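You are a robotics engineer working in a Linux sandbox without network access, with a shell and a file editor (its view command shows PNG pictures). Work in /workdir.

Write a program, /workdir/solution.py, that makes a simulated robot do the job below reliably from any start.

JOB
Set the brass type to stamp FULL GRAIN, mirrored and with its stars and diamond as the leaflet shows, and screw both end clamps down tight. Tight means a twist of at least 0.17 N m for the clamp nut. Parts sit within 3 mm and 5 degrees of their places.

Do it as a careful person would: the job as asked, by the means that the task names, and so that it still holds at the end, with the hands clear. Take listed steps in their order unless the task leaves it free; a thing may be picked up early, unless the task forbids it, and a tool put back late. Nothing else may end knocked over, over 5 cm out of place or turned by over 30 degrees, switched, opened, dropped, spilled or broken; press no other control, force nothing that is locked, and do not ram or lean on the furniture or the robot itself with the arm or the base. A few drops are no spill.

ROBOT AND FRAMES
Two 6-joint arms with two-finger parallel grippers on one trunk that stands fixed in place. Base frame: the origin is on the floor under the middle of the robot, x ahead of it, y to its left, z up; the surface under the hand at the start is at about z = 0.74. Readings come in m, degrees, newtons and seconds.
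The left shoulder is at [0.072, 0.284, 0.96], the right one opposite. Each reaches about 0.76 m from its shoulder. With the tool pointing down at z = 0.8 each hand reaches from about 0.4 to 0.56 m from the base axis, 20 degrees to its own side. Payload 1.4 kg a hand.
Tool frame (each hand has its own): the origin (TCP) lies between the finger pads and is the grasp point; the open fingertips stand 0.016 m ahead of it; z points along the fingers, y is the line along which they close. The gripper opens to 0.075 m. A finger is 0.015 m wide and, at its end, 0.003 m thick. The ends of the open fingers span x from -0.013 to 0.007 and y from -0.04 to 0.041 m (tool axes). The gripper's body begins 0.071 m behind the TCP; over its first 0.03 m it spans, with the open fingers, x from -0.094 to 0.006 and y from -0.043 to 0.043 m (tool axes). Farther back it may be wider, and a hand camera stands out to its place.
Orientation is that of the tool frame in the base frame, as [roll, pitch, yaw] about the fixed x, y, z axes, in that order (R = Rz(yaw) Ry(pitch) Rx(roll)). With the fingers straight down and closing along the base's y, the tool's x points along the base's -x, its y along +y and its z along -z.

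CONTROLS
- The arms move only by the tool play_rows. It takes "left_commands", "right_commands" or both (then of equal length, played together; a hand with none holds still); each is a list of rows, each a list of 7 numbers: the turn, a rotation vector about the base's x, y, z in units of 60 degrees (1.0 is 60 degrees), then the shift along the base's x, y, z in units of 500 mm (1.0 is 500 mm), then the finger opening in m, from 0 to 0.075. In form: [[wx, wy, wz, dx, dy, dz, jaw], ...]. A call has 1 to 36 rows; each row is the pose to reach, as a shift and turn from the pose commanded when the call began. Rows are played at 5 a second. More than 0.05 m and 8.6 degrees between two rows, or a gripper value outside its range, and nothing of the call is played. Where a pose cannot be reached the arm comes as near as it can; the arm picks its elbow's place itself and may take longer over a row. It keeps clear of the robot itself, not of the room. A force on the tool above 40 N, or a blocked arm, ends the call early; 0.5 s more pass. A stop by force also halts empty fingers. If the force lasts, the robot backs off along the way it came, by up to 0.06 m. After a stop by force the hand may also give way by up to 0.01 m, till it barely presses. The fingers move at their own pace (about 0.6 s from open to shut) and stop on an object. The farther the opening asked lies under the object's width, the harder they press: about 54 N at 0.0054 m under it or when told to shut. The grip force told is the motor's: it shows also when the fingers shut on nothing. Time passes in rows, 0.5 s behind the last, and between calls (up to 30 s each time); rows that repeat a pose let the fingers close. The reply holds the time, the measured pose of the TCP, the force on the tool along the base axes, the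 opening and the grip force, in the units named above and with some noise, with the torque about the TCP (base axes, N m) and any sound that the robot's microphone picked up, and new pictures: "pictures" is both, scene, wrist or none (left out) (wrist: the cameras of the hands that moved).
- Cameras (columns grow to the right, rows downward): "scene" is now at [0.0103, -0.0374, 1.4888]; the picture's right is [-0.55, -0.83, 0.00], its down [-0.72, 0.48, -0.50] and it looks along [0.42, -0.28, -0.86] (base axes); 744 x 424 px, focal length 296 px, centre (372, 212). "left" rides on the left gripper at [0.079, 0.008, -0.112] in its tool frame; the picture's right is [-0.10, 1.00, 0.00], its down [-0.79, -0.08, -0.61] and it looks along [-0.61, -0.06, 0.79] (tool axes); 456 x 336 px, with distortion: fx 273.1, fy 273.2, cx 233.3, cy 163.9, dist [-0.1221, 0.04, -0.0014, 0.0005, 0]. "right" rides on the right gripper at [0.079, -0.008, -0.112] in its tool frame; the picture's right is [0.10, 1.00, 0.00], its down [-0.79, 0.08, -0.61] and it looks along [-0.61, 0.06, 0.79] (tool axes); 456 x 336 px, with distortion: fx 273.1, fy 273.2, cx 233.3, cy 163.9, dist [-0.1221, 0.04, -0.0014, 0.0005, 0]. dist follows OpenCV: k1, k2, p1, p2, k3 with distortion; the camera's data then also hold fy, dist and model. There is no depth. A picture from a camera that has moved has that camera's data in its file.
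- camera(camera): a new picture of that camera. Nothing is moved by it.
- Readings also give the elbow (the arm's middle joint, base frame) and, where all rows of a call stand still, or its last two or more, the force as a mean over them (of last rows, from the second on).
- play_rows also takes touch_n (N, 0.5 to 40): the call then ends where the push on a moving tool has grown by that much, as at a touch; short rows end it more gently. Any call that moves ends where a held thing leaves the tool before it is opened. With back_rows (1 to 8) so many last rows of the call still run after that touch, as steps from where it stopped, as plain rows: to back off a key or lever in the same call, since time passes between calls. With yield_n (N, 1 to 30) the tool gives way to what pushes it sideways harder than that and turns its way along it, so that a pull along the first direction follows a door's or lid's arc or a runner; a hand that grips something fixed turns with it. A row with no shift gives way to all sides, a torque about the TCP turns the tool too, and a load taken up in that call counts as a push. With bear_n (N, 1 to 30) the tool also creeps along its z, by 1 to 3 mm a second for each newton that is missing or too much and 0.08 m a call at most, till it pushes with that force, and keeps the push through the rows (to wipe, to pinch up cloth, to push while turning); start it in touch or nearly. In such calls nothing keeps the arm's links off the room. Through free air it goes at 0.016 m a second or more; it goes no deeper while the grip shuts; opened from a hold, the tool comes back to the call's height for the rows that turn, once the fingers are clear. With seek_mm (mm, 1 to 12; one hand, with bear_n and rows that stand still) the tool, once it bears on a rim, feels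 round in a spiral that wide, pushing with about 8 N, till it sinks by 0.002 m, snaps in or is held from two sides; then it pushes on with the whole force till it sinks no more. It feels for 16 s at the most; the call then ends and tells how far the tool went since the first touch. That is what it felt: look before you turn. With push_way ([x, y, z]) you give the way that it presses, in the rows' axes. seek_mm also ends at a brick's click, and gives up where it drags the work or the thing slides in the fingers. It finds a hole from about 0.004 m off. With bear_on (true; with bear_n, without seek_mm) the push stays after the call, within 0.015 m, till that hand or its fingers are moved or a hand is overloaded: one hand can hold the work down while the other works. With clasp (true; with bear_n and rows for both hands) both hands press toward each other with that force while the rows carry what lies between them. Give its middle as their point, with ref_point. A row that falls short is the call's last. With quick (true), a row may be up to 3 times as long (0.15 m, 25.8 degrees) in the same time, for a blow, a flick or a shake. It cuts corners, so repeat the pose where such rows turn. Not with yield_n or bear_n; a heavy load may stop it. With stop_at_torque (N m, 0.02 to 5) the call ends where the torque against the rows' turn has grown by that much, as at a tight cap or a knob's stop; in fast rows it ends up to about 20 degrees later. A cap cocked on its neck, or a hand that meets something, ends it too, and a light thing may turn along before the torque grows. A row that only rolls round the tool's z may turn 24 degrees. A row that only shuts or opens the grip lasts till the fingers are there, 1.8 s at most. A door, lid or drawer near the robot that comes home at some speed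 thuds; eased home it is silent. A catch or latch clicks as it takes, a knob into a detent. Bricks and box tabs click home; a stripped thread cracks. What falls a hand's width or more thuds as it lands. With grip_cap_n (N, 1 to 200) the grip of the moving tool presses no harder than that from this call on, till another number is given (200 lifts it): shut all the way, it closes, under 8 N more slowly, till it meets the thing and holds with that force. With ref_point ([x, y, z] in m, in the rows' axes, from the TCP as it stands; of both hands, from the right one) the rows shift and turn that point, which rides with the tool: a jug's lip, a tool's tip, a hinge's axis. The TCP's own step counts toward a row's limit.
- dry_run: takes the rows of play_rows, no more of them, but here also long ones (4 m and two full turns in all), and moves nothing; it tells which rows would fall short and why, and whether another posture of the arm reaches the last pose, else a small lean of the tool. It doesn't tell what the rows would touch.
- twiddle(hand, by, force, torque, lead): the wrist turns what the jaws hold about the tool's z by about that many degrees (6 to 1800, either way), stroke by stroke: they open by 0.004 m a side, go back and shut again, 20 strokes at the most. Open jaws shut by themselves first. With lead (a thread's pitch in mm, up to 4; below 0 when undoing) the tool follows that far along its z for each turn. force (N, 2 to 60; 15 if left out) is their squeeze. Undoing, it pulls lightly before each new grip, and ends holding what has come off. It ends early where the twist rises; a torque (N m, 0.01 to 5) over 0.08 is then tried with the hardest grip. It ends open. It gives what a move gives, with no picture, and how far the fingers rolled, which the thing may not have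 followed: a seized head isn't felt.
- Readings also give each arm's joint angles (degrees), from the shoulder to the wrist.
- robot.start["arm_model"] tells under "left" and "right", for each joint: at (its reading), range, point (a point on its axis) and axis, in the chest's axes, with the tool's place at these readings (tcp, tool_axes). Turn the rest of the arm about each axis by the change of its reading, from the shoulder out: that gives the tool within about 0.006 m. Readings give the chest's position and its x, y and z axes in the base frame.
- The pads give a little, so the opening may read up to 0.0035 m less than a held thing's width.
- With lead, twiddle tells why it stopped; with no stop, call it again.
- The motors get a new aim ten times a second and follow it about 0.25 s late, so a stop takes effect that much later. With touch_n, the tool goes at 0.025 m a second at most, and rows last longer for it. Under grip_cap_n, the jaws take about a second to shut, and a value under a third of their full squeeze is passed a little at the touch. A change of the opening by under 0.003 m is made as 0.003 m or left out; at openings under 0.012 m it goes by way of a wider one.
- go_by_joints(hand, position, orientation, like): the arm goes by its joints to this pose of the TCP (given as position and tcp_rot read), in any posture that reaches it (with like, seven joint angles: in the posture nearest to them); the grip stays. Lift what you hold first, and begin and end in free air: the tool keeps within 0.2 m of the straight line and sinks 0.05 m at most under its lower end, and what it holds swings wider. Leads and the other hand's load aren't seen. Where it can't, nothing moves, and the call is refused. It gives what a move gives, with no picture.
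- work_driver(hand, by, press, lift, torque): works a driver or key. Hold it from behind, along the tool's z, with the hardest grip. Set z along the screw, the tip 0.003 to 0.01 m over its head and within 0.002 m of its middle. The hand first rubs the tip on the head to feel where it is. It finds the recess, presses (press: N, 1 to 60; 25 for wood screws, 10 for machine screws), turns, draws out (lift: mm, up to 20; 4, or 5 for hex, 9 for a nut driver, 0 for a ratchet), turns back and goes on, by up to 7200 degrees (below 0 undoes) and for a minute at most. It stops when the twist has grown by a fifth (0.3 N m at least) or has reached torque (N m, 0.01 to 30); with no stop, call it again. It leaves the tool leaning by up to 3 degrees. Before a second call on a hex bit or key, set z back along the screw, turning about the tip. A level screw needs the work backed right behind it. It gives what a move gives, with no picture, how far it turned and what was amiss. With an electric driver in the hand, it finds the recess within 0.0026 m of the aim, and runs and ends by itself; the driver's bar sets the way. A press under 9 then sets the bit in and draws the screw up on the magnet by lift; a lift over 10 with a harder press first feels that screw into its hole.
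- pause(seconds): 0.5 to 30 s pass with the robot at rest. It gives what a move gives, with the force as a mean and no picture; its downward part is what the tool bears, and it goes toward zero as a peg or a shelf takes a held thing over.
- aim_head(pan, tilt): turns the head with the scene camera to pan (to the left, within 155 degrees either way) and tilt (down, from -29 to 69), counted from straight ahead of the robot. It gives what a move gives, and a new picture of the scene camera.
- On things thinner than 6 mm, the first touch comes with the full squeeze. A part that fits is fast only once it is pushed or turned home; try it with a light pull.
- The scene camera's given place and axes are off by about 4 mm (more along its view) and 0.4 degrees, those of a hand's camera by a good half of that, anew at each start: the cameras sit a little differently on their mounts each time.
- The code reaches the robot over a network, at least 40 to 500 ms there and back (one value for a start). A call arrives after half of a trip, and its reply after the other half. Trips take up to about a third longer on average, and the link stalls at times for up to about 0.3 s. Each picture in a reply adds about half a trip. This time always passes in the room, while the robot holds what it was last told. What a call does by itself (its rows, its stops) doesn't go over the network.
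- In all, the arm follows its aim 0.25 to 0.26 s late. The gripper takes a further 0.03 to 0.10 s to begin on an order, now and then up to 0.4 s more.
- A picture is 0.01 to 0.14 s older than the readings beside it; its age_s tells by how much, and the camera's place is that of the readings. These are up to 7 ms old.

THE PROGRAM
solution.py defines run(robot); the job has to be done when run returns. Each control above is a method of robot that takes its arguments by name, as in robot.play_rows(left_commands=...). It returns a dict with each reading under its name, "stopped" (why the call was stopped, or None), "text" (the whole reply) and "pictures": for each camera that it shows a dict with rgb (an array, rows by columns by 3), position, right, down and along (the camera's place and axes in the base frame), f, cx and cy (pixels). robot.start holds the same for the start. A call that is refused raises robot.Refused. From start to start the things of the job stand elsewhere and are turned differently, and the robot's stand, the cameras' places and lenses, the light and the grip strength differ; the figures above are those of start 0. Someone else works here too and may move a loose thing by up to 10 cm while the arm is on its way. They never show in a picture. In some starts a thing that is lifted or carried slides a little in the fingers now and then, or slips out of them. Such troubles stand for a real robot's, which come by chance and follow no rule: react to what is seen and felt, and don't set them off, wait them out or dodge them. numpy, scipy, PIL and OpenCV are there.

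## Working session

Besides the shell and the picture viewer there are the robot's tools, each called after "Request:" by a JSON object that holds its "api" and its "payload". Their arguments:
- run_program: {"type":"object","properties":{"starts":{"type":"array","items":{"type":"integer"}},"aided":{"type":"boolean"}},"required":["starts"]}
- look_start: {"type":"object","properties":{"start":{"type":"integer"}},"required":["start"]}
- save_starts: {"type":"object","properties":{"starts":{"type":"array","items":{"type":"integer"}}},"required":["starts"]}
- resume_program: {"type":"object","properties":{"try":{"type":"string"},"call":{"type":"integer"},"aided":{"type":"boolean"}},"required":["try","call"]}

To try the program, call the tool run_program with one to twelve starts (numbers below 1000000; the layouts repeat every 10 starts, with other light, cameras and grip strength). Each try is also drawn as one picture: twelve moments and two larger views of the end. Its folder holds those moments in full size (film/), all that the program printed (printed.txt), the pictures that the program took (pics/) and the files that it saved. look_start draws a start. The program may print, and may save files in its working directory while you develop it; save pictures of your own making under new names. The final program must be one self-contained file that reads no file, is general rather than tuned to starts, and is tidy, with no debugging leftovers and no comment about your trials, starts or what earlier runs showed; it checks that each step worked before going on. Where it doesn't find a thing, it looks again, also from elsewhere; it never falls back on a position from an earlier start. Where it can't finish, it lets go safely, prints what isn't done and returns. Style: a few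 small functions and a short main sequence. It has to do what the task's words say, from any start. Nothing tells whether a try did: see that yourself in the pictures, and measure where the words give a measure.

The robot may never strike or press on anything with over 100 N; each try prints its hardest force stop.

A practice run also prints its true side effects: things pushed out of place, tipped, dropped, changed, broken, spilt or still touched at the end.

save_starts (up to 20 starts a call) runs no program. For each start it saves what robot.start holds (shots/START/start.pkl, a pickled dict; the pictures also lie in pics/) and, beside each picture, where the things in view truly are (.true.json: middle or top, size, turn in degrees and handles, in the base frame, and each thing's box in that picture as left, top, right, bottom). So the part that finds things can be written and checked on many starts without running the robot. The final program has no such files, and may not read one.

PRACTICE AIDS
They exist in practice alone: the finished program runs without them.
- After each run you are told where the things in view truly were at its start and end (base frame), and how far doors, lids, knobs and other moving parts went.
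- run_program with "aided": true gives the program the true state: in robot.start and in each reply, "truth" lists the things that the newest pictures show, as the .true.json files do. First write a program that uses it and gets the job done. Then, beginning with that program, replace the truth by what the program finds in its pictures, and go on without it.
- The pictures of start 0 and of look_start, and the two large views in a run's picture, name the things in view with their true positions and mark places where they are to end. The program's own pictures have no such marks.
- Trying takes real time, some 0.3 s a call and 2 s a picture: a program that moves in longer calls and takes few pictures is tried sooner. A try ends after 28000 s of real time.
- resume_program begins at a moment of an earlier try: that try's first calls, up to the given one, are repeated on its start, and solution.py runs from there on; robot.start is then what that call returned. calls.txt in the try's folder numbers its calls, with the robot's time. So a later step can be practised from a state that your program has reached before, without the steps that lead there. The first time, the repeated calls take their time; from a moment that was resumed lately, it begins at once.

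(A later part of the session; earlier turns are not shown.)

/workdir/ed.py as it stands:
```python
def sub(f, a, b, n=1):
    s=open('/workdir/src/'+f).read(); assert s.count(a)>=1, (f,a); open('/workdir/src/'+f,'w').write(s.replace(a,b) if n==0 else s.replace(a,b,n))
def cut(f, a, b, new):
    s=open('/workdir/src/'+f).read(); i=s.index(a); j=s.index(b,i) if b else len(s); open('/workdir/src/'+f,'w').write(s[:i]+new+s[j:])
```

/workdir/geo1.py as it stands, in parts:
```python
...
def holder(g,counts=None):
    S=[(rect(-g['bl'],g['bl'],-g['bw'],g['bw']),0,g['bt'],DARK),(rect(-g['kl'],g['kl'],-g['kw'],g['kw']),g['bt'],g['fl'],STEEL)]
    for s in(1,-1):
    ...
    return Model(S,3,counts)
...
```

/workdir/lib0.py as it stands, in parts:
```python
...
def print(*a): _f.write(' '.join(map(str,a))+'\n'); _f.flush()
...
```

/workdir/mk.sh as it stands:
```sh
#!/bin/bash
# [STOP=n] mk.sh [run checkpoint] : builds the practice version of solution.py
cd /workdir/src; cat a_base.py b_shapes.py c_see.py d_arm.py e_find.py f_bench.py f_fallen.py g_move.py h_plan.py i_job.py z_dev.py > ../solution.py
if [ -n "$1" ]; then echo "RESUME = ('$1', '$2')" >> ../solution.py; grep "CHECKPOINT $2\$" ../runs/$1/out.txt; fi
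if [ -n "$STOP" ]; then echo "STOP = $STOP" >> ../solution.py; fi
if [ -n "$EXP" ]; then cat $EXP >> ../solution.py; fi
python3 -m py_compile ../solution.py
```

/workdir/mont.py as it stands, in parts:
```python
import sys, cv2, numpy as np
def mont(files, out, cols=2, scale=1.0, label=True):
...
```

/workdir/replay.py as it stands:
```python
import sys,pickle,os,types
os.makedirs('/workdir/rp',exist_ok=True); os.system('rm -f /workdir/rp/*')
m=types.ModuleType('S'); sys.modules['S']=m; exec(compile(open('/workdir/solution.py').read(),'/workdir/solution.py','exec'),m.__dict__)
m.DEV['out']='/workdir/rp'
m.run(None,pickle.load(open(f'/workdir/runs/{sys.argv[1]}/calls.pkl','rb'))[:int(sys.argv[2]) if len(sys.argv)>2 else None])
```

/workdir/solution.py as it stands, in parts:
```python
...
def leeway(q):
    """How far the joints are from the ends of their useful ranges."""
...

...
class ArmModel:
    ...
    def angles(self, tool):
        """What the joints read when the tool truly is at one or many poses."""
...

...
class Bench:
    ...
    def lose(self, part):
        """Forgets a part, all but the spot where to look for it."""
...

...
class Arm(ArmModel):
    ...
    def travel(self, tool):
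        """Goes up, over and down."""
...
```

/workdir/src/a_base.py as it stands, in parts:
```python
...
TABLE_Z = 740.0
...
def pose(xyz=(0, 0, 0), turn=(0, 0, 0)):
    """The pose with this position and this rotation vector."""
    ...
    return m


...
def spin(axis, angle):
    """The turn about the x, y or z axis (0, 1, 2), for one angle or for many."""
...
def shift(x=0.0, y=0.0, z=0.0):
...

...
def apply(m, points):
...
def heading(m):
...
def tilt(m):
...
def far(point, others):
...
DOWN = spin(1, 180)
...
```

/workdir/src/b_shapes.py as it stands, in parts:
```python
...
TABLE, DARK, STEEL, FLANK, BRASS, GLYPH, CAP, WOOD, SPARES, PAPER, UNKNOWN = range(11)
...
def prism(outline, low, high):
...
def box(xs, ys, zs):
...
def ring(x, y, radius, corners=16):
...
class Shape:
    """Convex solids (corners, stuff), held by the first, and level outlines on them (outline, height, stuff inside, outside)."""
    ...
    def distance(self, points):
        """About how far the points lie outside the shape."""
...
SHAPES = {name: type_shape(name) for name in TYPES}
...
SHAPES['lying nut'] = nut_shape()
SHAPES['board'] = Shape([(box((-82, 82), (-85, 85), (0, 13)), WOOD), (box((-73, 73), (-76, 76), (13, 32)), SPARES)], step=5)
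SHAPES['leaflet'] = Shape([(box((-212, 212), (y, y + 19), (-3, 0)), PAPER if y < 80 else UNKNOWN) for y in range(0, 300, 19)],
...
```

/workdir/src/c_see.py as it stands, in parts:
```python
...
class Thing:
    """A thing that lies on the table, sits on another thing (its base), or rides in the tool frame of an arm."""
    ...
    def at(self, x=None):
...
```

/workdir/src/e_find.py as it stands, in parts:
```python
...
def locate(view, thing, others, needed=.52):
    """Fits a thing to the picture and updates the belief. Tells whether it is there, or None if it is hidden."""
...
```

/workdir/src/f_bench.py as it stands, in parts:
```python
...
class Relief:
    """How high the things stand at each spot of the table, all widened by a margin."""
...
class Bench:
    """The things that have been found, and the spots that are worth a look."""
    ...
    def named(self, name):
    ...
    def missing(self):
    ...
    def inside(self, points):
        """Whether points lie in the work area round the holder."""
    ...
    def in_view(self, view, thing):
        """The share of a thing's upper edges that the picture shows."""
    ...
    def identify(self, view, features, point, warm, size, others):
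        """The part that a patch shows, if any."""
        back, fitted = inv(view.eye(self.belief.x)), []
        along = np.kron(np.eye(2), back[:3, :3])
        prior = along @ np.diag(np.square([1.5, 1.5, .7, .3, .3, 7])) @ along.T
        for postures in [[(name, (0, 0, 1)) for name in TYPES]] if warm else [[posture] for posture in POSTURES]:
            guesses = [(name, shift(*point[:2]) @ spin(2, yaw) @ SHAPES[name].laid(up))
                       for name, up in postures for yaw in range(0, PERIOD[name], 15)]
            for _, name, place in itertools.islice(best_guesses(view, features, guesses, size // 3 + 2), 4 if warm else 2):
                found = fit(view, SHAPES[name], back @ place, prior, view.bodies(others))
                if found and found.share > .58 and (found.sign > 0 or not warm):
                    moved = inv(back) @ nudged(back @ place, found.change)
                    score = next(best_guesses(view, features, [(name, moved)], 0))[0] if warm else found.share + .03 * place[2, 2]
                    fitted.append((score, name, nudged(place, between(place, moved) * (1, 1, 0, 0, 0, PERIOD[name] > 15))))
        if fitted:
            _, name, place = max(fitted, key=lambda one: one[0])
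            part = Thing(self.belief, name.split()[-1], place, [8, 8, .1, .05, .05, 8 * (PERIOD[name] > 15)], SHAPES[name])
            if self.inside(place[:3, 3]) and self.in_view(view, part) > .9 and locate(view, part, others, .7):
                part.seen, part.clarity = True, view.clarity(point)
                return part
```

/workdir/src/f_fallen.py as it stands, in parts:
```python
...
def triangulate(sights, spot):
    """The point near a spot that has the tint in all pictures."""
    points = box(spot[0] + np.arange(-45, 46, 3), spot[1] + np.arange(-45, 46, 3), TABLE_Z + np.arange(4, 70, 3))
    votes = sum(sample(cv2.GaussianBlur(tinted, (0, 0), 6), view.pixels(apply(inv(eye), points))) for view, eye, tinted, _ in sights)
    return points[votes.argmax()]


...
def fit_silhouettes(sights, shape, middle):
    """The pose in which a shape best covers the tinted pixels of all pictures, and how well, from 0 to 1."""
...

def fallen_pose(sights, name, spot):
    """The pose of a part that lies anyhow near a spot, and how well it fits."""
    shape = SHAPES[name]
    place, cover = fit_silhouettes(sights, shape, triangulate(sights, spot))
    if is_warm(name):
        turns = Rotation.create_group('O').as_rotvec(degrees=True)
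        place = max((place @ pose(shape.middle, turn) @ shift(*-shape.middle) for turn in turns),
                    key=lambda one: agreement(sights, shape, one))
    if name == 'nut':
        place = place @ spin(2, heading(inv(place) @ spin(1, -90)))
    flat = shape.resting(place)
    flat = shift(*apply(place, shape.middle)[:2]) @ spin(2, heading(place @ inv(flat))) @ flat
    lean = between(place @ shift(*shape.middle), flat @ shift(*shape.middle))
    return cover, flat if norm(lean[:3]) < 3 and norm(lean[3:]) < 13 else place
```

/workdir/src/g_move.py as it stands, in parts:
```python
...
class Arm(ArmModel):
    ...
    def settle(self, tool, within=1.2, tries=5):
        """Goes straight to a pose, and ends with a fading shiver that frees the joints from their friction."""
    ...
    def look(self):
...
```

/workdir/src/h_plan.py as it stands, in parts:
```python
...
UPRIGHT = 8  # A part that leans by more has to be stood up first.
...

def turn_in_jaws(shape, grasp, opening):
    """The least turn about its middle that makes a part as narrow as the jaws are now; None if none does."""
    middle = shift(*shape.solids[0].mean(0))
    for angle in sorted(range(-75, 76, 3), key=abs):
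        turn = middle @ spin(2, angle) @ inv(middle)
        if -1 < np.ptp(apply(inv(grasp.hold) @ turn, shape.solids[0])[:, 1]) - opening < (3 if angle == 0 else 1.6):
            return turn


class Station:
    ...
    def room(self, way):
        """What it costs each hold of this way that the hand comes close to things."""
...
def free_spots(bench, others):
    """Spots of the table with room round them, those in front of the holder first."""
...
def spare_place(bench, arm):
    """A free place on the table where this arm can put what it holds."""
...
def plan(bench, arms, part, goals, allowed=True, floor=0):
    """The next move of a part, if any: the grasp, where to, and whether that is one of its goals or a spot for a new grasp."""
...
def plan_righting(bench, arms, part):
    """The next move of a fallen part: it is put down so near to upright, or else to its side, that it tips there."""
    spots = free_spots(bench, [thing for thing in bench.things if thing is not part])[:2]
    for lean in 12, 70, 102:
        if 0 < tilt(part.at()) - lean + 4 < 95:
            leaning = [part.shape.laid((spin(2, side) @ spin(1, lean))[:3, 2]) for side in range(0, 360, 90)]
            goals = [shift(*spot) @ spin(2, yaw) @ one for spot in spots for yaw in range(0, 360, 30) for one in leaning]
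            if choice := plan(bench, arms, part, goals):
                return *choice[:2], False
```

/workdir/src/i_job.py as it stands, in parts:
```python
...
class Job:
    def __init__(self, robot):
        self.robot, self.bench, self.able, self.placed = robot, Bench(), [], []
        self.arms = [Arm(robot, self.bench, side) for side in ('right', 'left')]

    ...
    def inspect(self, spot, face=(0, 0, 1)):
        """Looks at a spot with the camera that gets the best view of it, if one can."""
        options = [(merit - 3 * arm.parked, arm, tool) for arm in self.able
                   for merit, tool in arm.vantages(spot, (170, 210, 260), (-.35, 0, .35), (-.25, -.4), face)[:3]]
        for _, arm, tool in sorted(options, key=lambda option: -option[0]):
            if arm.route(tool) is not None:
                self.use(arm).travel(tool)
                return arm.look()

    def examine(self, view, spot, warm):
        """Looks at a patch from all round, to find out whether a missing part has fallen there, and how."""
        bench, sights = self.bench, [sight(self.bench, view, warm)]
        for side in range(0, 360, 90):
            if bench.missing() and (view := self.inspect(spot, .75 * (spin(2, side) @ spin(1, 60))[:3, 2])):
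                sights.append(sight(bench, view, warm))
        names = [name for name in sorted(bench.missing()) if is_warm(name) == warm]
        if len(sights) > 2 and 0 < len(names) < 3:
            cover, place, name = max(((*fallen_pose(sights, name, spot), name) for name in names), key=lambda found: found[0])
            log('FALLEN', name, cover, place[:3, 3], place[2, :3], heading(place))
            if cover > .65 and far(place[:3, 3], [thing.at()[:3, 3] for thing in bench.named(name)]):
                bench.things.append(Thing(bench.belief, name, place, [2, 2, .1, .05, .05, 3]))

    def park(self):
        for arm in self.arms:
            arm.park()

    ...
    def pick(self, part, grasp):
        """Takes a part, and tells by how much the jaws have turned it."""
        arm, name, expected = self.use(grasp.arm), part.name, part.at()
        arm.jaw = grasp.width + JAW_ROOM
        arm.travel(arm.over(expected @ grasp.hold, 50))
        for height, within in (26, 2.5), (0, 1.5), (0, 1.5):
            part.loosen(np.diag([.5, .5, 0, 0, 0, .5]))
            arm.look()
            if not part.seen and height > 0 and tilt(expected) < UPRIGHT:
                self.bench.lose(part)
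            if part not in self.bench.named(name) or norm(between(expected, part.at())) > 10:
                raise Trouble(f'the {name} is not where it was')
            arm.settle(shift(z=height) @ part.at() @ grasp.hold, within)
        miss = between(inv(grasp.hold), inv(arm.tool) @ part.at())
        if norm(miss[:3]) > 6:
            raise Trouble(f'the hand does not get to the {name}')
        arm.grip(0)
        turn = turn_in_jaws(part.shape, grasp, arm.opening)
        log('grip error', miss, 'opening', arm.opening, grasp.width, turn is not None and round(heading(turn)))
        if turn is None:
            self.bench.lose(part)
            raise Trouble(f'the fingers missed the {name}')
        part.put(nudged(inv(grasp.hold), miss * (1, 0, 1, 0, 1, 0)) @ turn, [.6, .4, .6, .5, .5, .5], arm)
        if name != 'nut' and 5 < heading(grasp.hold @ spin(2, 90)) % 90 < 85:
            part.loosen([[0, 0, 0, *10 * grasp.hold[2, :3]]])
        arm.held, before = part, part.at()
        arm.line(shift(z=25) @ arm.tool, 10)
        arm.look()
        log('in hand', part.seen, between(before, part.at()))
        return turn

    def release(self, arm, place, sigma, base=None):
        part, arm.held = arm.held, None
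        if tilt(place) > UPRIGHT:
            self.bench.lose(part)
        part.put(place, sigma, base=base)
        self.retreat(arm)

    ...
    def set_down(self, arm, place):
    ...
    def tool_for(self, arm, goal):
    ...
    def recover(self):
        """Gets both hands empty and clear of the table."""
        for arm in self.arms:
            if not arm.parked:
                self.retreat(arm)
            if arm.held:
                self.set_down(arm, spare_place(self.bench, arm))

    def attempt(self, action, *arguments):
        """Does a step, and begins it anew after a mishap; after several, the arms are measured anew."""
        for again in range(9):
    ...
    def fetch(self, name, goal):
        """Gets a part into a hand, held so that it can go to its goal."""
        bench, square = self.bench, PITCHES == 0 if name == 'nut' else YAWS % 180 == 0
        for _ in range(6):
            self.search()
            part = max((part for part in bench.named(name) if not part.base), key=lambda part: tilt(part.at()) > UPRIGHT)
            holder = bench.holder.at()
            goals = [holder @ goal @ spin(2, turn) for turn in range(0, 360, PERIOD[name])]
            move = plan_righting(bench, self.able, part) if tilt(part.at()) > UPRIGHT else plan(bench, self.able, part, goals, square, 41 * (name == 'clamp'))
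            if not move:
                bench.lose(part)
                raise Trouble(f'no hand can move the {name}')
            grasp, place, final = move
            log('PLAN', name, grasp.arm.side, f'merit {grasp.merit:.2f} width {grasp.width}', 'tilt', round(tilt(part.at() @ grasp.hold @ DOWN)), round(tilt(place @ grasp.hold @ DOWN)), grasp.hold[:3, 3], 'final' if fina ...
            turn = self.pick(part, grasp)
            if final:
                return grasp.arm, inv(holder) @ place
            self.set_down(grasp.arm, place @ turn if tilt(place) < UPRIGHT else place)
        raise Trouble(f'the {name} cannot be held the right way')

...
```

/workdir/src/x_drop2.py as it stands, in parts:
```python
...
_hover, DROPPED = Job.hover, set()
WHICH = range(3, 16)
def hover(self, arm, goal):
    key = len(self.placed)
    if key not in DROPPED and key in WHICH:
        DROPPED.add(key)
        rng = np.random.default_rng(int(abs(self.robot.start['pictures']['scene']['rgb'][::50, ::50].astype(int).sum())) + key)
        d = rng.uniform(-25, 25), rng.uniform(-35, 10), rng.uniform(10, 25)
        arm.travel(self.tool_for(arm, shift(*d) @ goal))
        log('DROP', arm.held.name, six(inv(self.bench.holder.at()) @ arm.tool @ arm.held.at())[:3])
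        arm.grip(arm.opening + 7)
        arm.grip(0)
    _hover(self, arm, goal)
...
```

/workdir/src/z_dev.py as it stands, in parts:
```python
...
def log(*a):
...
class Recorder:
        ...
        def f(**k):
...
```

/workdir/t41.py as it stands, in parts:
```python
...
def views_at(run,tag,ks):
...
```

```bash
cd /workdir && awk -F'[][]' '$2>=191 && $2<=225' runs/048_start129/out.txt | cut -c1-170; echo;  awk -F'[][]' '$2>=1472 && $2<=1550' runs/048_start122/out.txt | cut -c1-150 | head -40; python3 - <<'E'
import cv2, glob
from mont import mont
def near(run,a,n):
    fs=[f for f in sorted(glob.glob(f'runs/{run}/o*.jpg')) if int(f[-8:-4])>=a][:n]
    return [cv2.resize(cv2.imread(f),None,fx=.6,fy=.6) for f in fs]
mont(near('048_start129',193,3)+near('048_start122',1474,3)+near('048_start122',1518,6)+near('048_start135',250,3),'v/a.png',3)
E
```

```text
[191] DROP L [20.37 -6.97 83.75]
[193] TROUBLE the part slipped out of the fingers
[193] CHECKPOINT t193
[196] look left 0.6s holder
[198] look left 1.0s holder
[200] look left 1.0s holder
[202] look left 1.8s holder
[206] look right 0.2s 
[211] look left 0.9s holder
[213] look left 0.6s holder
[217] look right 0.8s +I(-7.4,-5.1,-0.5,y0,t0/0)
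[220] look right 1.1s holder
[222] look right 0.7s holder
[224] look right 0.5s holder

[1472] DROP nut [121.66   2.78  57.84]
[1474] TROUBLE the part slipped out of the fingers
[1474] CHECKPOINT t1474
[1477] look right 2.5s holder
[1479] look right 2.2s holder
[1481] look right 0.5s holder N?(2.2,3.8,0.0,y-1,t0/0)
[1483] look right 2.4s holder
[1485] look right 2.4s holder
[1487] look right 0.6s holder
[1487] FALLEN nut 0.27336267 [ 490.9  -174.2   757.58] [ 1.   -0.   -0.05] 87.76528529525578
[1492] look right 1.8s holder
[1494] look right 1.9s holder
[1496] look right 0.6s holder
[1498] look right 1.9s holder
[1500] look right 2.3s holder
[1502] look right 0.5s holder
[1502] FALLEN nut 0.33305103 [ 493.72 -174.99  762.41] [ 0.91  0.   -0.41] 102.64327209753081
[1506] look right 0.6s holder
[1508] look right 0.6s holder
[1510] look right 0.5s holder
[1512] look right 0.5s holder
[1514] look right 1.7s holder
[1516] look right 2.3s holder
[1518] look right 2.5s holder +nut(-2.4,-8.5,-4.0,y7,t180/112)
[1518] FOUND nut [([-297.0, -77.0, 11.0], '(2.7,5.5,-0.0,y7,t0/0)'), ([156.0, 18.0, 11.0], '(-2.4,-8.5,-4.0,y7,t180/112)')] TRUE [([-291.0, -79.0, 11.
[1518] PLAN nut right merit 0.71 width 24 tilt 4 4 [-0.    1.98  1.33] [  24.99  -99.99   21.9   127.69 -126.86    0.05]
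[1521] look right 2.0s holder -nut
[1521] TROUBLE the nut is not where it was
[1521] CHECKPOINT t1521
[1524] look right 2.0s holder
[1526] look right 2.0s holder
[1528] look right 0.7s holder
[1530] look right 2.0s holder
[1532] look right 2.1s holder
[1534] look right 0.5s holder
[1534] FALLEN nut 0.33027616 [ 494.13 -173.05  763.47] [ 0.88 -0.   -0.48] 107.24146157114204
[1536] look right 1.9s holder
[1538] look right 0.5s holder
[1540] look right 0.4s 
[1542] look right 0.4s holder
```

View /workdir/v/a.png

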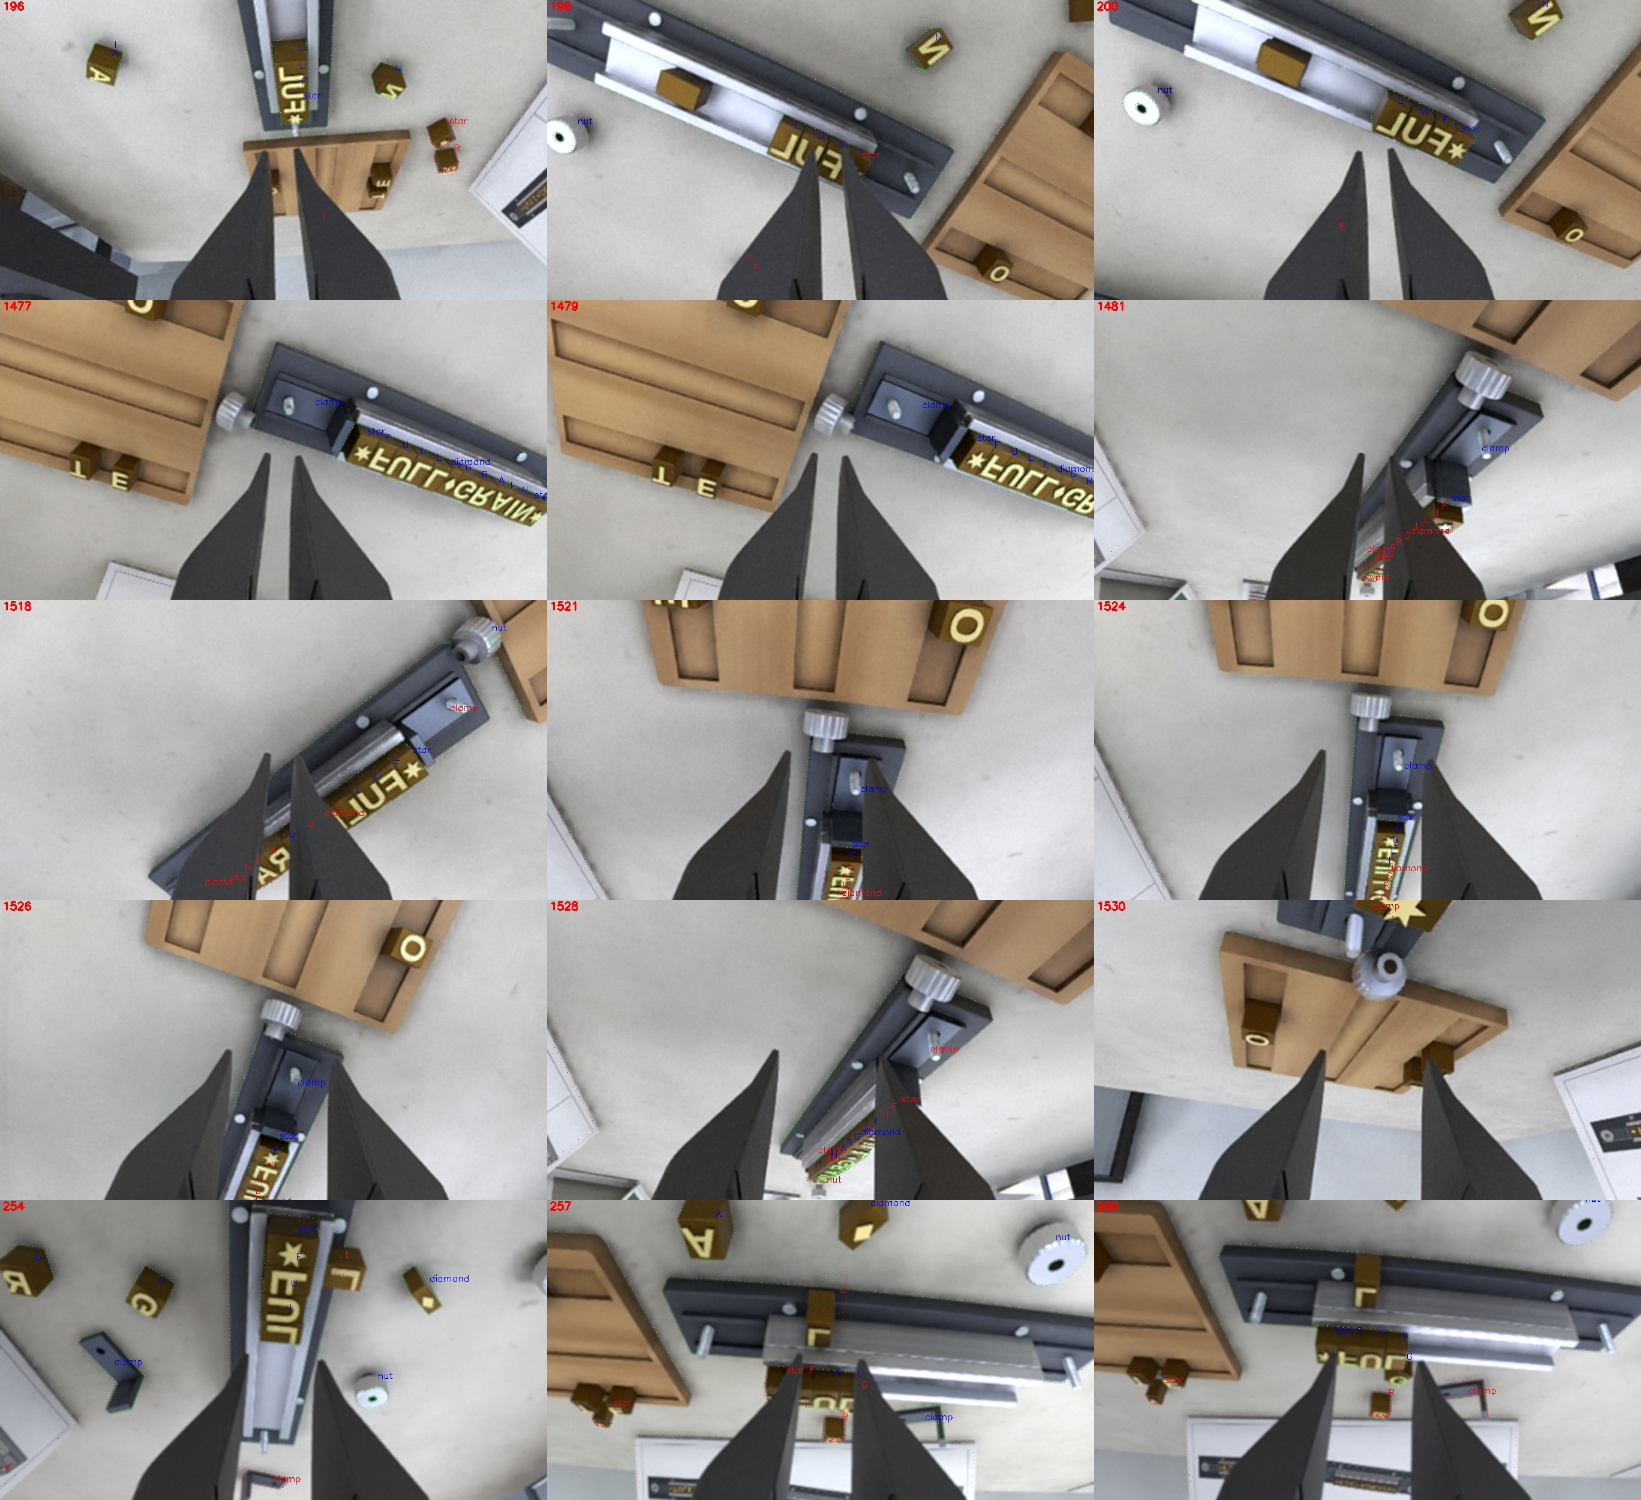

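```bash
cd /workdir && ./mk.sh && cat > t51.py <<'E'
from t41 import *
for B,v in views_at('048_start129','t193',[196,198,200,202]):
    back=inv(B.holder.at())
    print([(apply(back,p).round(),w) for p,w in B.patches],'hints',[apply(back,p).round() for p in B.hints], B.missing())
    print([(t.name,apply(back@t.at(),t.shape.middle).round()) for t in B.things if t.name in 'IL'])
E
python3 t51.py
```

```text
[] hints [array([21., -8., 15.]), array([49., 14., 15.]), array([18., 11., 15.]), array([21., 10., 15.]), array([-13.,  34.,  15.]), array([529., 147.,  14.]), array([533., 148.,  14.])] {'L'}
[('L', array([32.,  0., 45.])), ('I', array([379.,  20.,  10.])), ('I', array([  39., -132.,   10.]))]
[(array([-41.,  -8.,  15.]), True)] hints [array([-41.,  -8.,  15.]), array([21., -8., 15.]), array([49., 14., 15.]), array([18., 11., 15.]), array([21., 10., 15.]), array([-13.,  34.,  15.]), array([529., 147.,  14.]), array([533., 148.,  14.])] {'L'}
[('L', array([31.,  0., 45.])), ('I', array([379.,  20.,  10.])), ('I', array([  39., -132.,   10.]))]
[(array([-34., -10.,  15.]), True)] hints [array([-34., -10.,  15.]), array([-41.,  -8.,  15.]), array([21., -8., 15.]), array([49., 14., 15.]), array([18., 11., 15.]), array([21., 10., 15.]), array([-13.,  34.,  15.]), array([529., 147.,  14.]), array([533., 148.,  14.])] {'L'}
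[('L', array([31.,  0., 45.])), ('I', array([379.,  20.,  10.])), ('I', array([  39., -132.,   10.]))]
[(array([-34.,  -6.,  15.]), True)] hints [array([-34.,  -6.,  15.]), array([-34., -10.,  15.]), array([-41.,  -8.,  15.]), array([21., -8., 15.]), array([49., 14., 15.]), array([18., 11., 15.]), array([21., 10., 15.]), array([529., 147.,  14.]), array([533., 148.,  14.])] {'L'}
[('L', array([31.,  0., 45.])), ('I', array([379.,  20.,  10.])), ('I', array([  39., -132.,   10.]))]
```

```bash
cd /workdir && cat src/x_drop2.py > src/x_dbg.py && cat >> src/x_dbg.py <<'E'
_inspect = Job.inspect
def inspect(self, spot, face=(0,0,1)):
    v = _inspect(self, spot, face)
    log('INSPECT', apply(inv(self.bench.holder.at()), spot), face, v is not None, self.bench.patches, self.bench.missing())
    return v
Job.inspect = inspect
E
EXP=x_dbg.py ./mk.sh && timeout 550 python3 replay.py 048_start129 216; tail -22 rp/out.txt | cut -c1-220
```

```text
[193] CHECKPOINT t193
[196] look left 1.0s holder
[196] INSPECT [21.04 -8.09 14.62] (0, 0, 1) False [] {'L'}
[198] look left 1.8s holder
[198] INSPECT [48.92 14.49 14.58] (0, 0, 1) True [(array([458.42,  67.61, 755.  ]), True)] {'L'}
[198] INSPECT [-40.87  -8.45  14.67] (0, 0, 1) False [(array([458.42,  67.61, 755.  ]), True)] {'L'}
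[200] look left 1.6s holder
[200] INSPECT [18.01 10.89 14.61] (0, 0, 1) True [(array([456.8 ,  61.13, 755.  ]), True)] {'L'}
[202] look left 2.6s holder
[202] INSPECT [-12.96  34.16  14.62] (0, 0, 1) True [(array([460.76,  60.56, 755.  ]), True)] {'L'}
[206] look right 0.4s 
[206] INSPECT [529.02 146.6   14.05] (0, 0, 1) True [] {'L'}
[211] look left 1.6s holder
[211] INSPECT [-34.99  21.06  14.65] (0, 0, 1) True [(array([466.79,  54.11, 755.  ]), True)] {'L'}
[211] INSPECT [-27.48   0.02  14.65] [0.65 0.   0.38] False [(array([466.79,  54.11, 755.  ]), True)] {'L'}
[211] INSPECT [-27.48   0.02  14.65] [0.   0.65 0.38] False [(array([466.79,  54.11, 755.  ]), True)] {'L'}
[211] INSPECT [-27.48   0.02  14.65] [-0.65  0.    0.38] False [(array([466.79,  54.11, 755.  ]), True)] {'L'}
[211] INSPECT [-27.48   0.02  14.65] [-0.   -0.65  0.38] False [(array([466.79,  54.11, 755.  ]), True)] {'L'}
[211] INSPECT [-27.48   0.02  14.65] (0, 0, 1) False [(array([466.79,  54.11, 755.  ]), True)] {'L'}
[213] look left 0.9s holder
[213] INSPECT [  38.58 -131.9    14.7 ] (0, 0, 1) True [] {'I', 'L'}
[216] FOUND L [] TRUE [([-33.0, 5.0, 44.0], 90), ([28.0, 4.0, 46.0], 0)]end of replay
```

```bash
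cd /workdir && python3 - <<'E'
from ed import *
sub('b_shapes.py', "SHAPES['board'] = ", "SHAPES['lump'] = Shape([(prism(ring(0, 0, 15, 24), -5, 2), UNKNOWN), (box((-1, 1), (-1, 1), (-25, 0)), UNKNOWN)])\nSHAPES['board'] = ")
sub('f_bench.py', """            if self.inside(place[:3, 3]) and self.in_view(view, part) > .9 and locate(view, part, others, .7):
""", """            points = apply(place, part.shape.at)
            free = all(other.shape.distance(apply(inv(other.at()), points)).min() > -3 for other in others if not other.arm)
            if free and self.inside(place[:3, 3]) and self.in_view(view, part) > .9 and locate(view, part, others, .7):
""")
sub('f_fallen.py', '''def fallen_pose(sights, name, spot):
    """The pose of a part that lies anyhow near a spot, and how well it fits."""
    shape = SHAPES[name]
    place, cover = fit_silhouettes(sights, shape, triangulate(sights, spot))
''', '''def fallen_pose(sights, name, middle):
    """How well a part that lies anyhow round a point fits the pictures, and its pose."""
    shape = SHAPES[name]
    place, cover = fit_silhouettes(sights, shape, middle)
''')
sub('f_fallen.py', '''    """The point near a spot that has the tint in all pictures."""''', '''    """The point near a spot that has the tint in the most pictures, and in how many."""''')
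sub('f_fallen.py', "    return points[votes.argmax()]\n", "    return points[votes.argmax()], votes.max()\n")
sub('h_plan.py', '''def turn_in_jaws(''', '''def fallen(place):
    """Whether a part at this pose does not stand upright on the table."""
    return tilt(place) > UPRIGHT or place[2, 3] > TABLE_Z + 4


def turn_in_jaws(''')
sub('h_plan.py', """    for lean in 12, 70, 102:
        if 0 < tilt(part.at()) - lean + 4 < 95:
""", """    for lean, least, most in (12, 0, 103), (70, 66, 161), (102, 98, 180):
        if least <= tilt(part.at()) <= most:
""")
sub('i_job.py', "self.robot, self.bench, self.able, self.placed = robot, Bench(), [], []", "self.robot, self.bench, self.able, self.puzzles, self.placed = robot, Bench(), [], [], []")
sub('i_job.py', """        options = [(merit - 3 * arm.parked, arm, tool)""", """        room = Relief([self.bench.holder, *self.bench.named('board')], 12).room(np.eye(4), spot[None])
        spot = spot + (0, 0, max(0, 3 - room))
        options = [(merit - 3 * arm.parked, arm, tool)""")
cut('i_job.py', "        if len(sights) > 2 and 0 < len(names) < 3:", "    def park(self):", '''        if len(sights) < 3 or not 0 < len(names) < 3:
            return
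        middle, votes = triangulate(sights, spot)
        log('VOTES', middle, votes, len(sights))
        if votes > 1.2 and not far(middle, self.puzzles):
            return self.dislodge(middle)
        self.puzzles.append(middle)
        cover, place, name = max(((*fallen_pose(sights, name, middle), name) for name in names), key=lambda found: found[0])
        log('FALLEN', name, cover, place[:3, 3], place[2, :3], heading(place))
        if cover > .65 and far(place[:3, 3], [thing.at()[:3, 3] for thing in bench.named(name)]):
            bench.things.append(Thing(bench.belief, name, place, [2, 2, .7, 2, 2, 3]))

    def dislodge(self, middle):
        """Takes a part that lies round a point, in whatever way, to a free spot of the table."""
        bench = self.bench
        lump = Thing(bench.belief, 'lump', shift(*middle) @ spin(2, heading(bench.holder.at())), [0] * 6)
        goals = [shift(*spot, TABLE_Z + 25) @ spin(2, yaw) for spot in free_spots(bench, bench.things)[:3] for yaw in range(0, 360, 30)]
        if move := plan(bench, self.able, lump, goals):
            grasp, place, _ = move
            log('DISLODGE', grasp.arm.side, grasp.merit, grasp.hold[:3, 3], tilt(grasp.hold @ DOWN), heading(grasp.hold))
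            arm = self.approach(lump, grasp)
            arm.look()
            arm.settle(shift(z=26) @ lump.at() @ grasp.hold, 2.5)
            arm.look()
            arm.settle(lump.at() @ grasp.hold, 1.5)
            bench.hints.insert(0, middle)
            self.lift(arm, lump, inv(grasp.hold))
            self.set_down(arm, place)

''')
E
grep -n "def pick" -A 48 src/i_job.py | head -5
```

```text
129:    def pick(self, part, grasp):
130-        """Takes a part, and tells by how much the jaws have turned it."""
131-        arm, name, expected = self.use(grasp.arm), part.name, part.at()
132-        arm.jaw = grasp.width + JAW_ROOM
133-        arm.travel(arm.over(expected @ grasp.hold, 50))
```

```bash
cd /workdir && python3 - <<'E'
from ed import *
cut('i_job.py', "        middle, votes = triangulate(sights, spot)", "    def park(self):", '''        middle, votes = triangulate(sights, spot)
        log('VOTES', middle, votes, len(sights))
        if far(middle, self.tried):
            cover, place, name = max(((*fallen_pose(sights, name, middle), name) for name in names), key=lambda found: found[0])
            log('FALLEN', name, cover, place[:3, 3], place[2, :3], heading(place))
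            if cover > .65 and far(place[:3, 3], [thing.at()[:3, 3] for thing in bench.named(name)]):
                self.tried.append(middle)
                return bench.things.append(Thing(bench.belief, name, place, [2, 2, .7, 2, 2, 3]))
        if votes > 1.2:
            self.dislodge(middle)

    def dislodge(self, middle):
        """Takes whatever lies round a point to a free spot of the table."""
        bench = self.bench
        lump = Thing(bench.belief, 'lump', shift(*middle) @ spin(2, heading(bench.holder.at())), [0] * 6)
        goals = [shift(*spot, TABLE_Z + 25) @ spin(2, yaw) for spot in free_spots(bench, bench.things)[:3] for yaw in range(0, 360, 30)]
        if move := plan(bench, self.able, lump, goals):
            grasp, place, _ = move
            log('DISLODGE', grasp.arm.side, grasp.merit, grasp.hold[:3, 3], tilt(grasp.hold @ DOWN), heading(grasp.hold))
            bench.things.append(lump)
            self.pick(lump, grasp)
            self.set_down(grasp.arm, place)

''')
sub('i_job.py', "self.puzzles, self.placed", "self.tried, self.placed")
sub('i_job.py', "if not part.seen and height > 0 and tilt(expected) < UPRIGHT:", "if not part.seen and height > 0 and not fallen(expected):")
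sub('i_job.py', "        arm.held, before = part, part.at()\n", "        arm.held, self.tried, before = part, [], part.at()\n")
sub('i_job.py', "        if tilt(place) > UPRIGHT:\n            self.bench.lose(part)", "        if fallen(place):\n            self.bench.lose(part)")
sub('i_job.py', "key=lambda part: tilt(part.at()) > UPRIGHT)", "key=lambda part: fallen(part.at()))")
sub('i_job.py', "move = plan_righting(bench, self.able, part) if tilt(part.at()) > UPRIGHT else", "move = plan_righting(bench, self.able, part) if fallen(part.at()) else")
sub('i_job.py', """                self.set_down(arm, spare_place(self.bench, arm))
""", """                self.set_down(arm, spare_place(self.bench, arm))
        for lump in self.bench.named('lump'):
            self.bench.lose(lump)
""")
sub('h_plan.py', """    middle = shift(*shape.solids[0].mean(0))
    for angle in""", """    if shape is SHAPES['lump']:
        return np.eye(4)
    middle = shift(*shape.solids[0].mean(0))
    for angle in""")
E
sed -i 's/WHICH = range(3, 16)/WHICH = range(3, 16)\nSKIP = 0/' src/x_drop2.py
python3 - <<'E'
s=open('/workdir/src/x_drop2.py').read()
s=s.replace("rng.uniform(-35, 10), rng.uniform(10, 25)","rng.uniform(-30, 8), rng.uniform(8, 14)").replace("        arm.travel(self.tool_for(arm, shift(*d) @ goal))\n","        if leeway(arm.angles(self.tool_for(arm, shift(*d) @ goal))) < -5: d = 0, d[1], 8\n        arm.travel(self.tool_for(arm, shift(*d) @ goal))\n")
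open('/workdir/src/x_drop2.py','w').write(s)
E
grep CHECKPOINT runs/048_start129/out.txt | tail -3; grep CHECKPOINT runs/048_start135/out.txt | sed -n 5,7p;  EXP=x_drop2.py ./mk.sh 048_start129 t193; echo "DROPPED.add(3)" >> solution.py
```

```text
[178] CHECKPOINT 4
[193] CHECKPOINT t193
[412] CHECKPOINT t412
[201] CHECKPOINT t201
[254] CHECKPOINT 4
[257] CHECKPOINT t257
[193] CHECKPOINT t193
```

Request:
{"api": "resume_program", "payload": {"try": "048_start129", "call": 193, "aided": true}}

```text
start 129: the program ran to its end; ended at 546 s after 48 calls; force stops 2, the hardest at 40 N; side effects: ty is still touched; picture: runs/049_start129/film.png
truly, at the start (base frame, m): star type middle [0.613, -0.129, 0.752], turned 134.0 degrees; letter f type middle [0.381, -0.212, 0.752], turned -94.0 degrees; letter l type middle [0.354, -0.114, 0.752], turned -10.0 degrees; letter l type middle [0.538, -0.357, 0.752], turned -114.0 degrees; diamond type middle [0.621, 0.113, 0.752], turned 149.0 degrees; letter g type middle [0.572, 0.042, 0.752], turned -166.0 degrees; letter r type middle [0.636, -0.18, 0.752], turned -79.0 degrees; letter a type middle [0.333, -0.014, 0.752], turned -124.0 degrees; letter i type middle [0.49, -0.348, 0.752], turned 121.0 degrees; letter n type middle [0.546, -0.057, 0.752], turned 66.0 degrees; star type middle [0.616, -0.318, 0.752], turned -19.0 degrees; end clamp middle [0.427, 0.336, 0.757], turned -90.0 degrees; end clamp middle [0.505, 0.272, 0.757], turned -61.0 degrees; clamp nut middle [0.596, 0.179, 0.751], turned -20.0 degrees; clamp nut middle [0.398, 0.14, 0.751], turned -130.0 degrees; letter o type middle [0.438, -0.184, 0.761], turned -90.0 degrees
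truly, at the end (base frame, m): star type middle [0.613, -0.129, 0.752], turned 134.0 degrees; letter f type middle [0.47, -0.029, 0.786], turned -91.0 degrees; letter u type middle [0.47, -0.015, 0.786], turned -90.0 degrees; letter l type middle [0.371, 0.026, 0.774], turned -179.0 degrees; letter l type middle [0.47, -0.001, 0.786], turned -90.0 degrees; letter g type middle [0.572, 0.042, 0.752], turned -166.0 degrees; letter r type middle [0.636, -0.18, 0.752], turned -79.0 degrees; letter a type middle [0.333, -0.014, 0.752], turned -124.0 degrees; star type middle [0.47, -0.042, 0.786], turned 89.0 degrees; end clamp middle [0.427, 0.336, 0.757], turned -90.0 degrees; end clamp middle [0.569, 0.324, 0.757], turned -81.0 degrees; clamp nut middle [0.596, 0.179, 0.751], turned -20.0 degrees; clamp nut middle [0.398, 0.14, 0.751], turned -130.0 degrees; type board middle [0.5, -0.215, 0.746], turned -90.0 degrees; letter e type middle [0.562, -0.184, 0.761], turned -90.0 degrees; painted tab middle [0.432, 0.438, 0.757], turned -85.0 degrees
ey)
                                        ~~~~~~~~~~~~~~~~~~~~~~~~~~~~^^^^^^^^^
KeyError: 'scene'
```

```bash
cd /workdir && grep -vE "look|CHECK" runs/049_start129/out.txt | cut -c1-170 | head -20; sed -i "s/int(abs(self.robot.start\['pictures'\]\['scene'\]\['rgb'\]\[::50, ::50\].astype(int).sum())) + key/int(abs(self.bench.belief.x[:20]).sum() * 1000)/" src/x_drop2.py; EXP=x_drop2.py ./mk.sh 048_start122 t1474; echo "DROPPED.update(range(15))" >> solution.py
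```

```text
[207] VOTES [467.13  50.84 789.  ] 4.649619 5
[207] FALLEN L 0.9244854 [467.95  45.29 784.49] [-0.08 -1.   -0.02] -0.9872807364275122
[207] FOUND L [([-29.0, 1.0, 44.0], '(-3.9,-3.2,0.3,y1,t91/90)')] TRUE [([-33.0, 5.0, 44.0], 90), ([28.0, 4.0, 46.0], 0)]
[207] PLAN L left merit 0.49 width 13 tilt 31 48 [ -0.   -18.16  14.2 ] [  -2.21 -100.02    1.86   -9.54    9.37  -89.03]
[218] grip error [-0.7  -0.12  0.52  0.11 -0.25 -0.07] opening 12.6 13 0
[220] in hand False [0. 0. 0. 0. 0. 0.]
[225] set down [ 0.03 -3.85 -3.25 -0.93 -0.68 -0.67]
[231] FOUND L [([2.0, -99.0, 10.0], '(-3.7,-2.2,-0.5,y-0,t0/0)')] TRUE [([-0.0, -95.0, 12.0], 0), ([28.0, 4.0, 46.0], 0)]
[231] PLAN L right merit 0.60 width 20 tilt 12 12 [-3.21  0.   29.22] final
[239] grip error [-0.93  0.82 -0.16 -0.1  -0.03  0.1 ] opening 18.9 20 0
[241] in hand True [ 0.39  0.06  0.08 -0.03  0.03  0.11]
[241] ", line 1588, in attempt
    return action(*arguments)
  File "solution.py", line 1620, in fit_part
    {'clamp': self.seat_clamp, 'nut': self.seat_nut}.get(name, self.seat_type)(*self.fetch(name, goal))
    ~~~~~~~~~~~~~~~~~~~~~~~~~~~~~~~~~~~~~~~~~~~~~~~~~~~~~~~~~~~~~~~~~~~~~~~~~~^^^^^^^^^^^^^^^^^^^^^^^^^
  File "solution.py", line 1502, in seat_type
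    self.hover(arm, shift(z=29) @ beside)
    ~~~~~~~~~~^^^^^^^^^^^^^^^^^^^^^^^^^^^
  File "solution.py", line 1768, in hover
[1474] CHECKPOINT t1474
```

Request:
{"api": "resume_program", "payload": {"try": "048_start122", "call": 1474, "aided": true}}

```text
start 122: the program ran to its end; ended at 4126 s after 251 calls; force stops 0; side effects: none; picture: runs/050_start122/film.png
truly, at the start (base frame, m): star type middle [0.617, 0.07, 0.752], turned -69.0 degrees; letter f type middle [0.567, 0.049, 0.752], turned -22.0 degrees; letter u type middle [0.634, -0.067, 0.752], turned 11.0 degrees; letter l type middle [0.534, -0.048, 0.752], turned 121.0 degrees; letter l type middle [0.639, -0.223, 0.752], turned 54.0 degrees; diamond type middle [0.395, -0.156, 0.752], turned -178.0 degrees; letter g type middle [0.561, -0.107, 0.752], turned -55.0 degrees; letter r type middle [0.385, -0.069, 0.752], turned 10.0 degrees; letter a type middle [0.615, -0.304, 0.752], turned -70.0 degrees; letter i type middle [0.366, -0.326, 0.752], turned 149.0 degrees; letter n type middle [0.253, -0.238, 0.752], turned 97.0 degrees; star type middle [0.364, -0.234, 0.752], turned -142.0 degrees; end clamp middle [0.461, 0.164, 0.757], turned -34.0 degrees; end clamp middle [0.538, 0.127, 0.757], turned -68.0 degrees; clamp nut middle [0.394, 0.274, 0.751], turned -112.0 degrees; clamp nut middle [0.33, 0.05, 0.751], turned -140.0 degrees
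truly, at the end (base frame, m): star type middle [0.47, 0.052, 0.786], turned -89.0 degrees; letter f type middle [0.47, -0.079, 0.786], turned -89.0 degrees; letter u type middle [0.47, -0.066, 0.786], turned -89.0 degrees; letter l type middle [0.47, -0.039, 0.786], turned -89.0 degrees; letter l type middle [0.47, -0.052, 0.786], turned -89.0 degrees; diamond type middle [0.47, -0.028, 0.786], turned -89.0 degrees; letter g type middle [0.47, -0.016, 0.786], turned -89.0 degrees; letter r type middle [0.47, -0.001, 0.786], turned -89.0 degrees; letter a type middle [0.47, 0.015, 0.786], turned -89.0 degrees; letter i type middle [0.47, 0.027, 0.786], turned 91.0 degrees; letter n type middle [0.47, 0.038, 0.786], turned -89.0 degrees; star type middle [0.47, -0.092, 0.786], turned -89.0 degrees; end clamp middle [0.469, -0.125, 0.769], turned -90.0 degrees; end clamp middle [0.47, 0.084, 0.769], turned 90.0 degrees; clamp nut middle [0.47, -0.138, 0.775], turned 160.0 degrees; clamp nut middle [0.47, 0.097, 0.775], turned -73.0 degrees
```

```bash
cd /workdir && grep -vE "look|CHECK|align|slide|grip err" runs/050_start122/out.txt | cut -c1-190 | head -50; EXP=x_drop2.py ./mk.sh
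```

```text
[1483] FOUND nut [([-297.0, -76.0, 11.0], '(2.8,5.5,-0.0,y7,t0/0)'), ([151.0, 23.0, 12.0], '(2.0,-4.0,-2.8,y2,t90/112)')] TRUE [([-291.0, -79.0, 11.0], 0), ([147.0, 21.0, 15.0], 112)]
[1483] PLAN nut right merit 0.74 width 24 tilt 6 13 [12.93  0.   17.36] [ 24.94 -88.99  11.86  63.87 -77.32  77.79]
[1494] in hand False [0. 0. 0. 0. 0. 0.]
[1500] set down [-0.65  0.65 -0.62 -0.26  0.02  0.4 ]
[1506] FOUND nut [([-297.0, -76.0, 11.0], '(2.8,5.5,-0.0,y7,t0/0)'), ([23.0, -109.0, 12.0], '(-0.8,2.5,-0.8,y-5,t90/90)')] TRUE [([-291.0, -79.0, 11.0], 0), ([25.0, -108.0, 13.0], 90)]
[1506] PLAN nut left merit 0.82 width 24 tilt 6 13 [11.75 -0.   14.22] [ 22.06 -89.39  11.86  84.02 -51.87  72.34]
[1517] in hand False [ 0.  0.  0.  0. -0.  0.]
[1523] set down [ 1.49  0.48 -0.81  0.38 -0.32 -0.35]
[1529] FOUND nut [([-297.0, -76.0, 11.0], '(25.8,325.5,-1.0,y1,t0/90)'), ([26.0, -98.0, 12.0], '(1.8,3.3,0.2,y-7,t90/90)')] TRUE [([29.0, -100.0, 12.0], 90)]
[1529] PLAN nut left merit 0.84 width 24 tilt 42 36 [ 8.1   0.   21.95] [  26.11 -101.89    1.15   -6.25  -10.93  -59.38]
[1540] in hand False [ 0.  0.  0.  0. -0.  0.]
[1546] set down [ 2.01  2.31  1.65  0.91 -0.69 -0.33]
[1549] PLAN nut left merit 1.10 width 24 tilt 0 0 [-0.  0. 26.] [  50.   -150.     -0.07   -0.04    0.01   90.4 ]
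[1560] in hand True [-0.07 -0.21 -0.9  -0.05 -0.34  0.09]
[1566] set down [1.75 0.76 0.78 0.21 0.11 0.22]
[1569] PLAN nut right merit 1.00 width 24 tilt 0 0 [-0. -0. 26.] final
[1582] in hand True [ 0.57  0.   -0.42 -0.01 -0.32  0.02]
[1593] down [-0.13  0.56  1.03  0.46 -0.11  0.02] [2.2, 1.2, 3.9]
[1596] PLAN nut left merit 1.00 width 24 tilt 0 0 [-0.  0. 26.] final
[1606] in hand True [ 0.27  0.01 -0.67 -0.09 -0.24  0.09]
[1609] DROP nut [-115.63    0.53   55.92]
[1611] TROUBLE the part slipped out of the fingers
[1614] PLAN nut left merit 0.77 width 24 tilt 36 42 [-0.    4.41  3.13] [  14.24 -100.06   16.44   77.77   78.34   63.41]
[1616] TROUBLE the nut is not where it was
[1619] PLAN nut left merit 1.10 width 24 tilt 0 0 [-0.  0. 26.] final
[1621] TROUBLE the nut is not where it was
[1624] PLAN nut left merit 0.77 width 24 tilt 36 42 [-0.    4.41  3.13] [  14.24 -100.06   16.44   77.77   78.35   63.41]
[1626] TROUBLE the nut is not where it was
[1642] PLAN nut left merit 1.00 width 24 tilt 0 0 [-0.  0. 26.] final
[1645] TROUBLE the nut is not where it was
[1648] PLAN nut left merit 0.77 width 24 tilt 36 42 [-0.    4.41  3.13] [  14.24 -100.05   16.44   77.79   78.32   63.39]
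[1658] in hand True [ 0.05  0.04  0.13  0.05  0.04 -0.07]
[1664] set down [ 1.46 -4.17 -0.9  -0.79 -0.45 -0.44]
[1671] FOUND nut [([27.0, -99.0, 12.0], '(4.0,3.0,0.2,y1,t90/90)')] TRUE [([120.0, -1.0, 35.0], 0), ([30.0, -103.0, 12.0], 90)]
[1671] PLAN nut right merit 0.75 width 24 tilt 38 40 [ 9.06  0.   23.08] [  23.11 -101.1     1.17  -15.65   -4.31 -148.95]
[1682] in hand True [ 0.36  0.52  0.18  0.07  0.1  -0.15]
[1688] set down [ 1.88 -4.34 -0.23 -1.55 -0.91  0.27]
[1691] PLAN nut left merit 1.00 width 24 tilt 0 0 [-0.  0. 26.] final
[1703] in hand True [ 0.96 -0.11 -0.1   0.05 -0.31 -0.04]
[1712] down [ 0.81 -0.83 10.83 -0.17  0.05  0.03] [1.6, -0.5, 4.4]
[1718] down [-0.86 -0.01  1.25  0.26  0.22  0.1 ] [-0.3, 1.2, 3.9]
[1721] FINISHED
```

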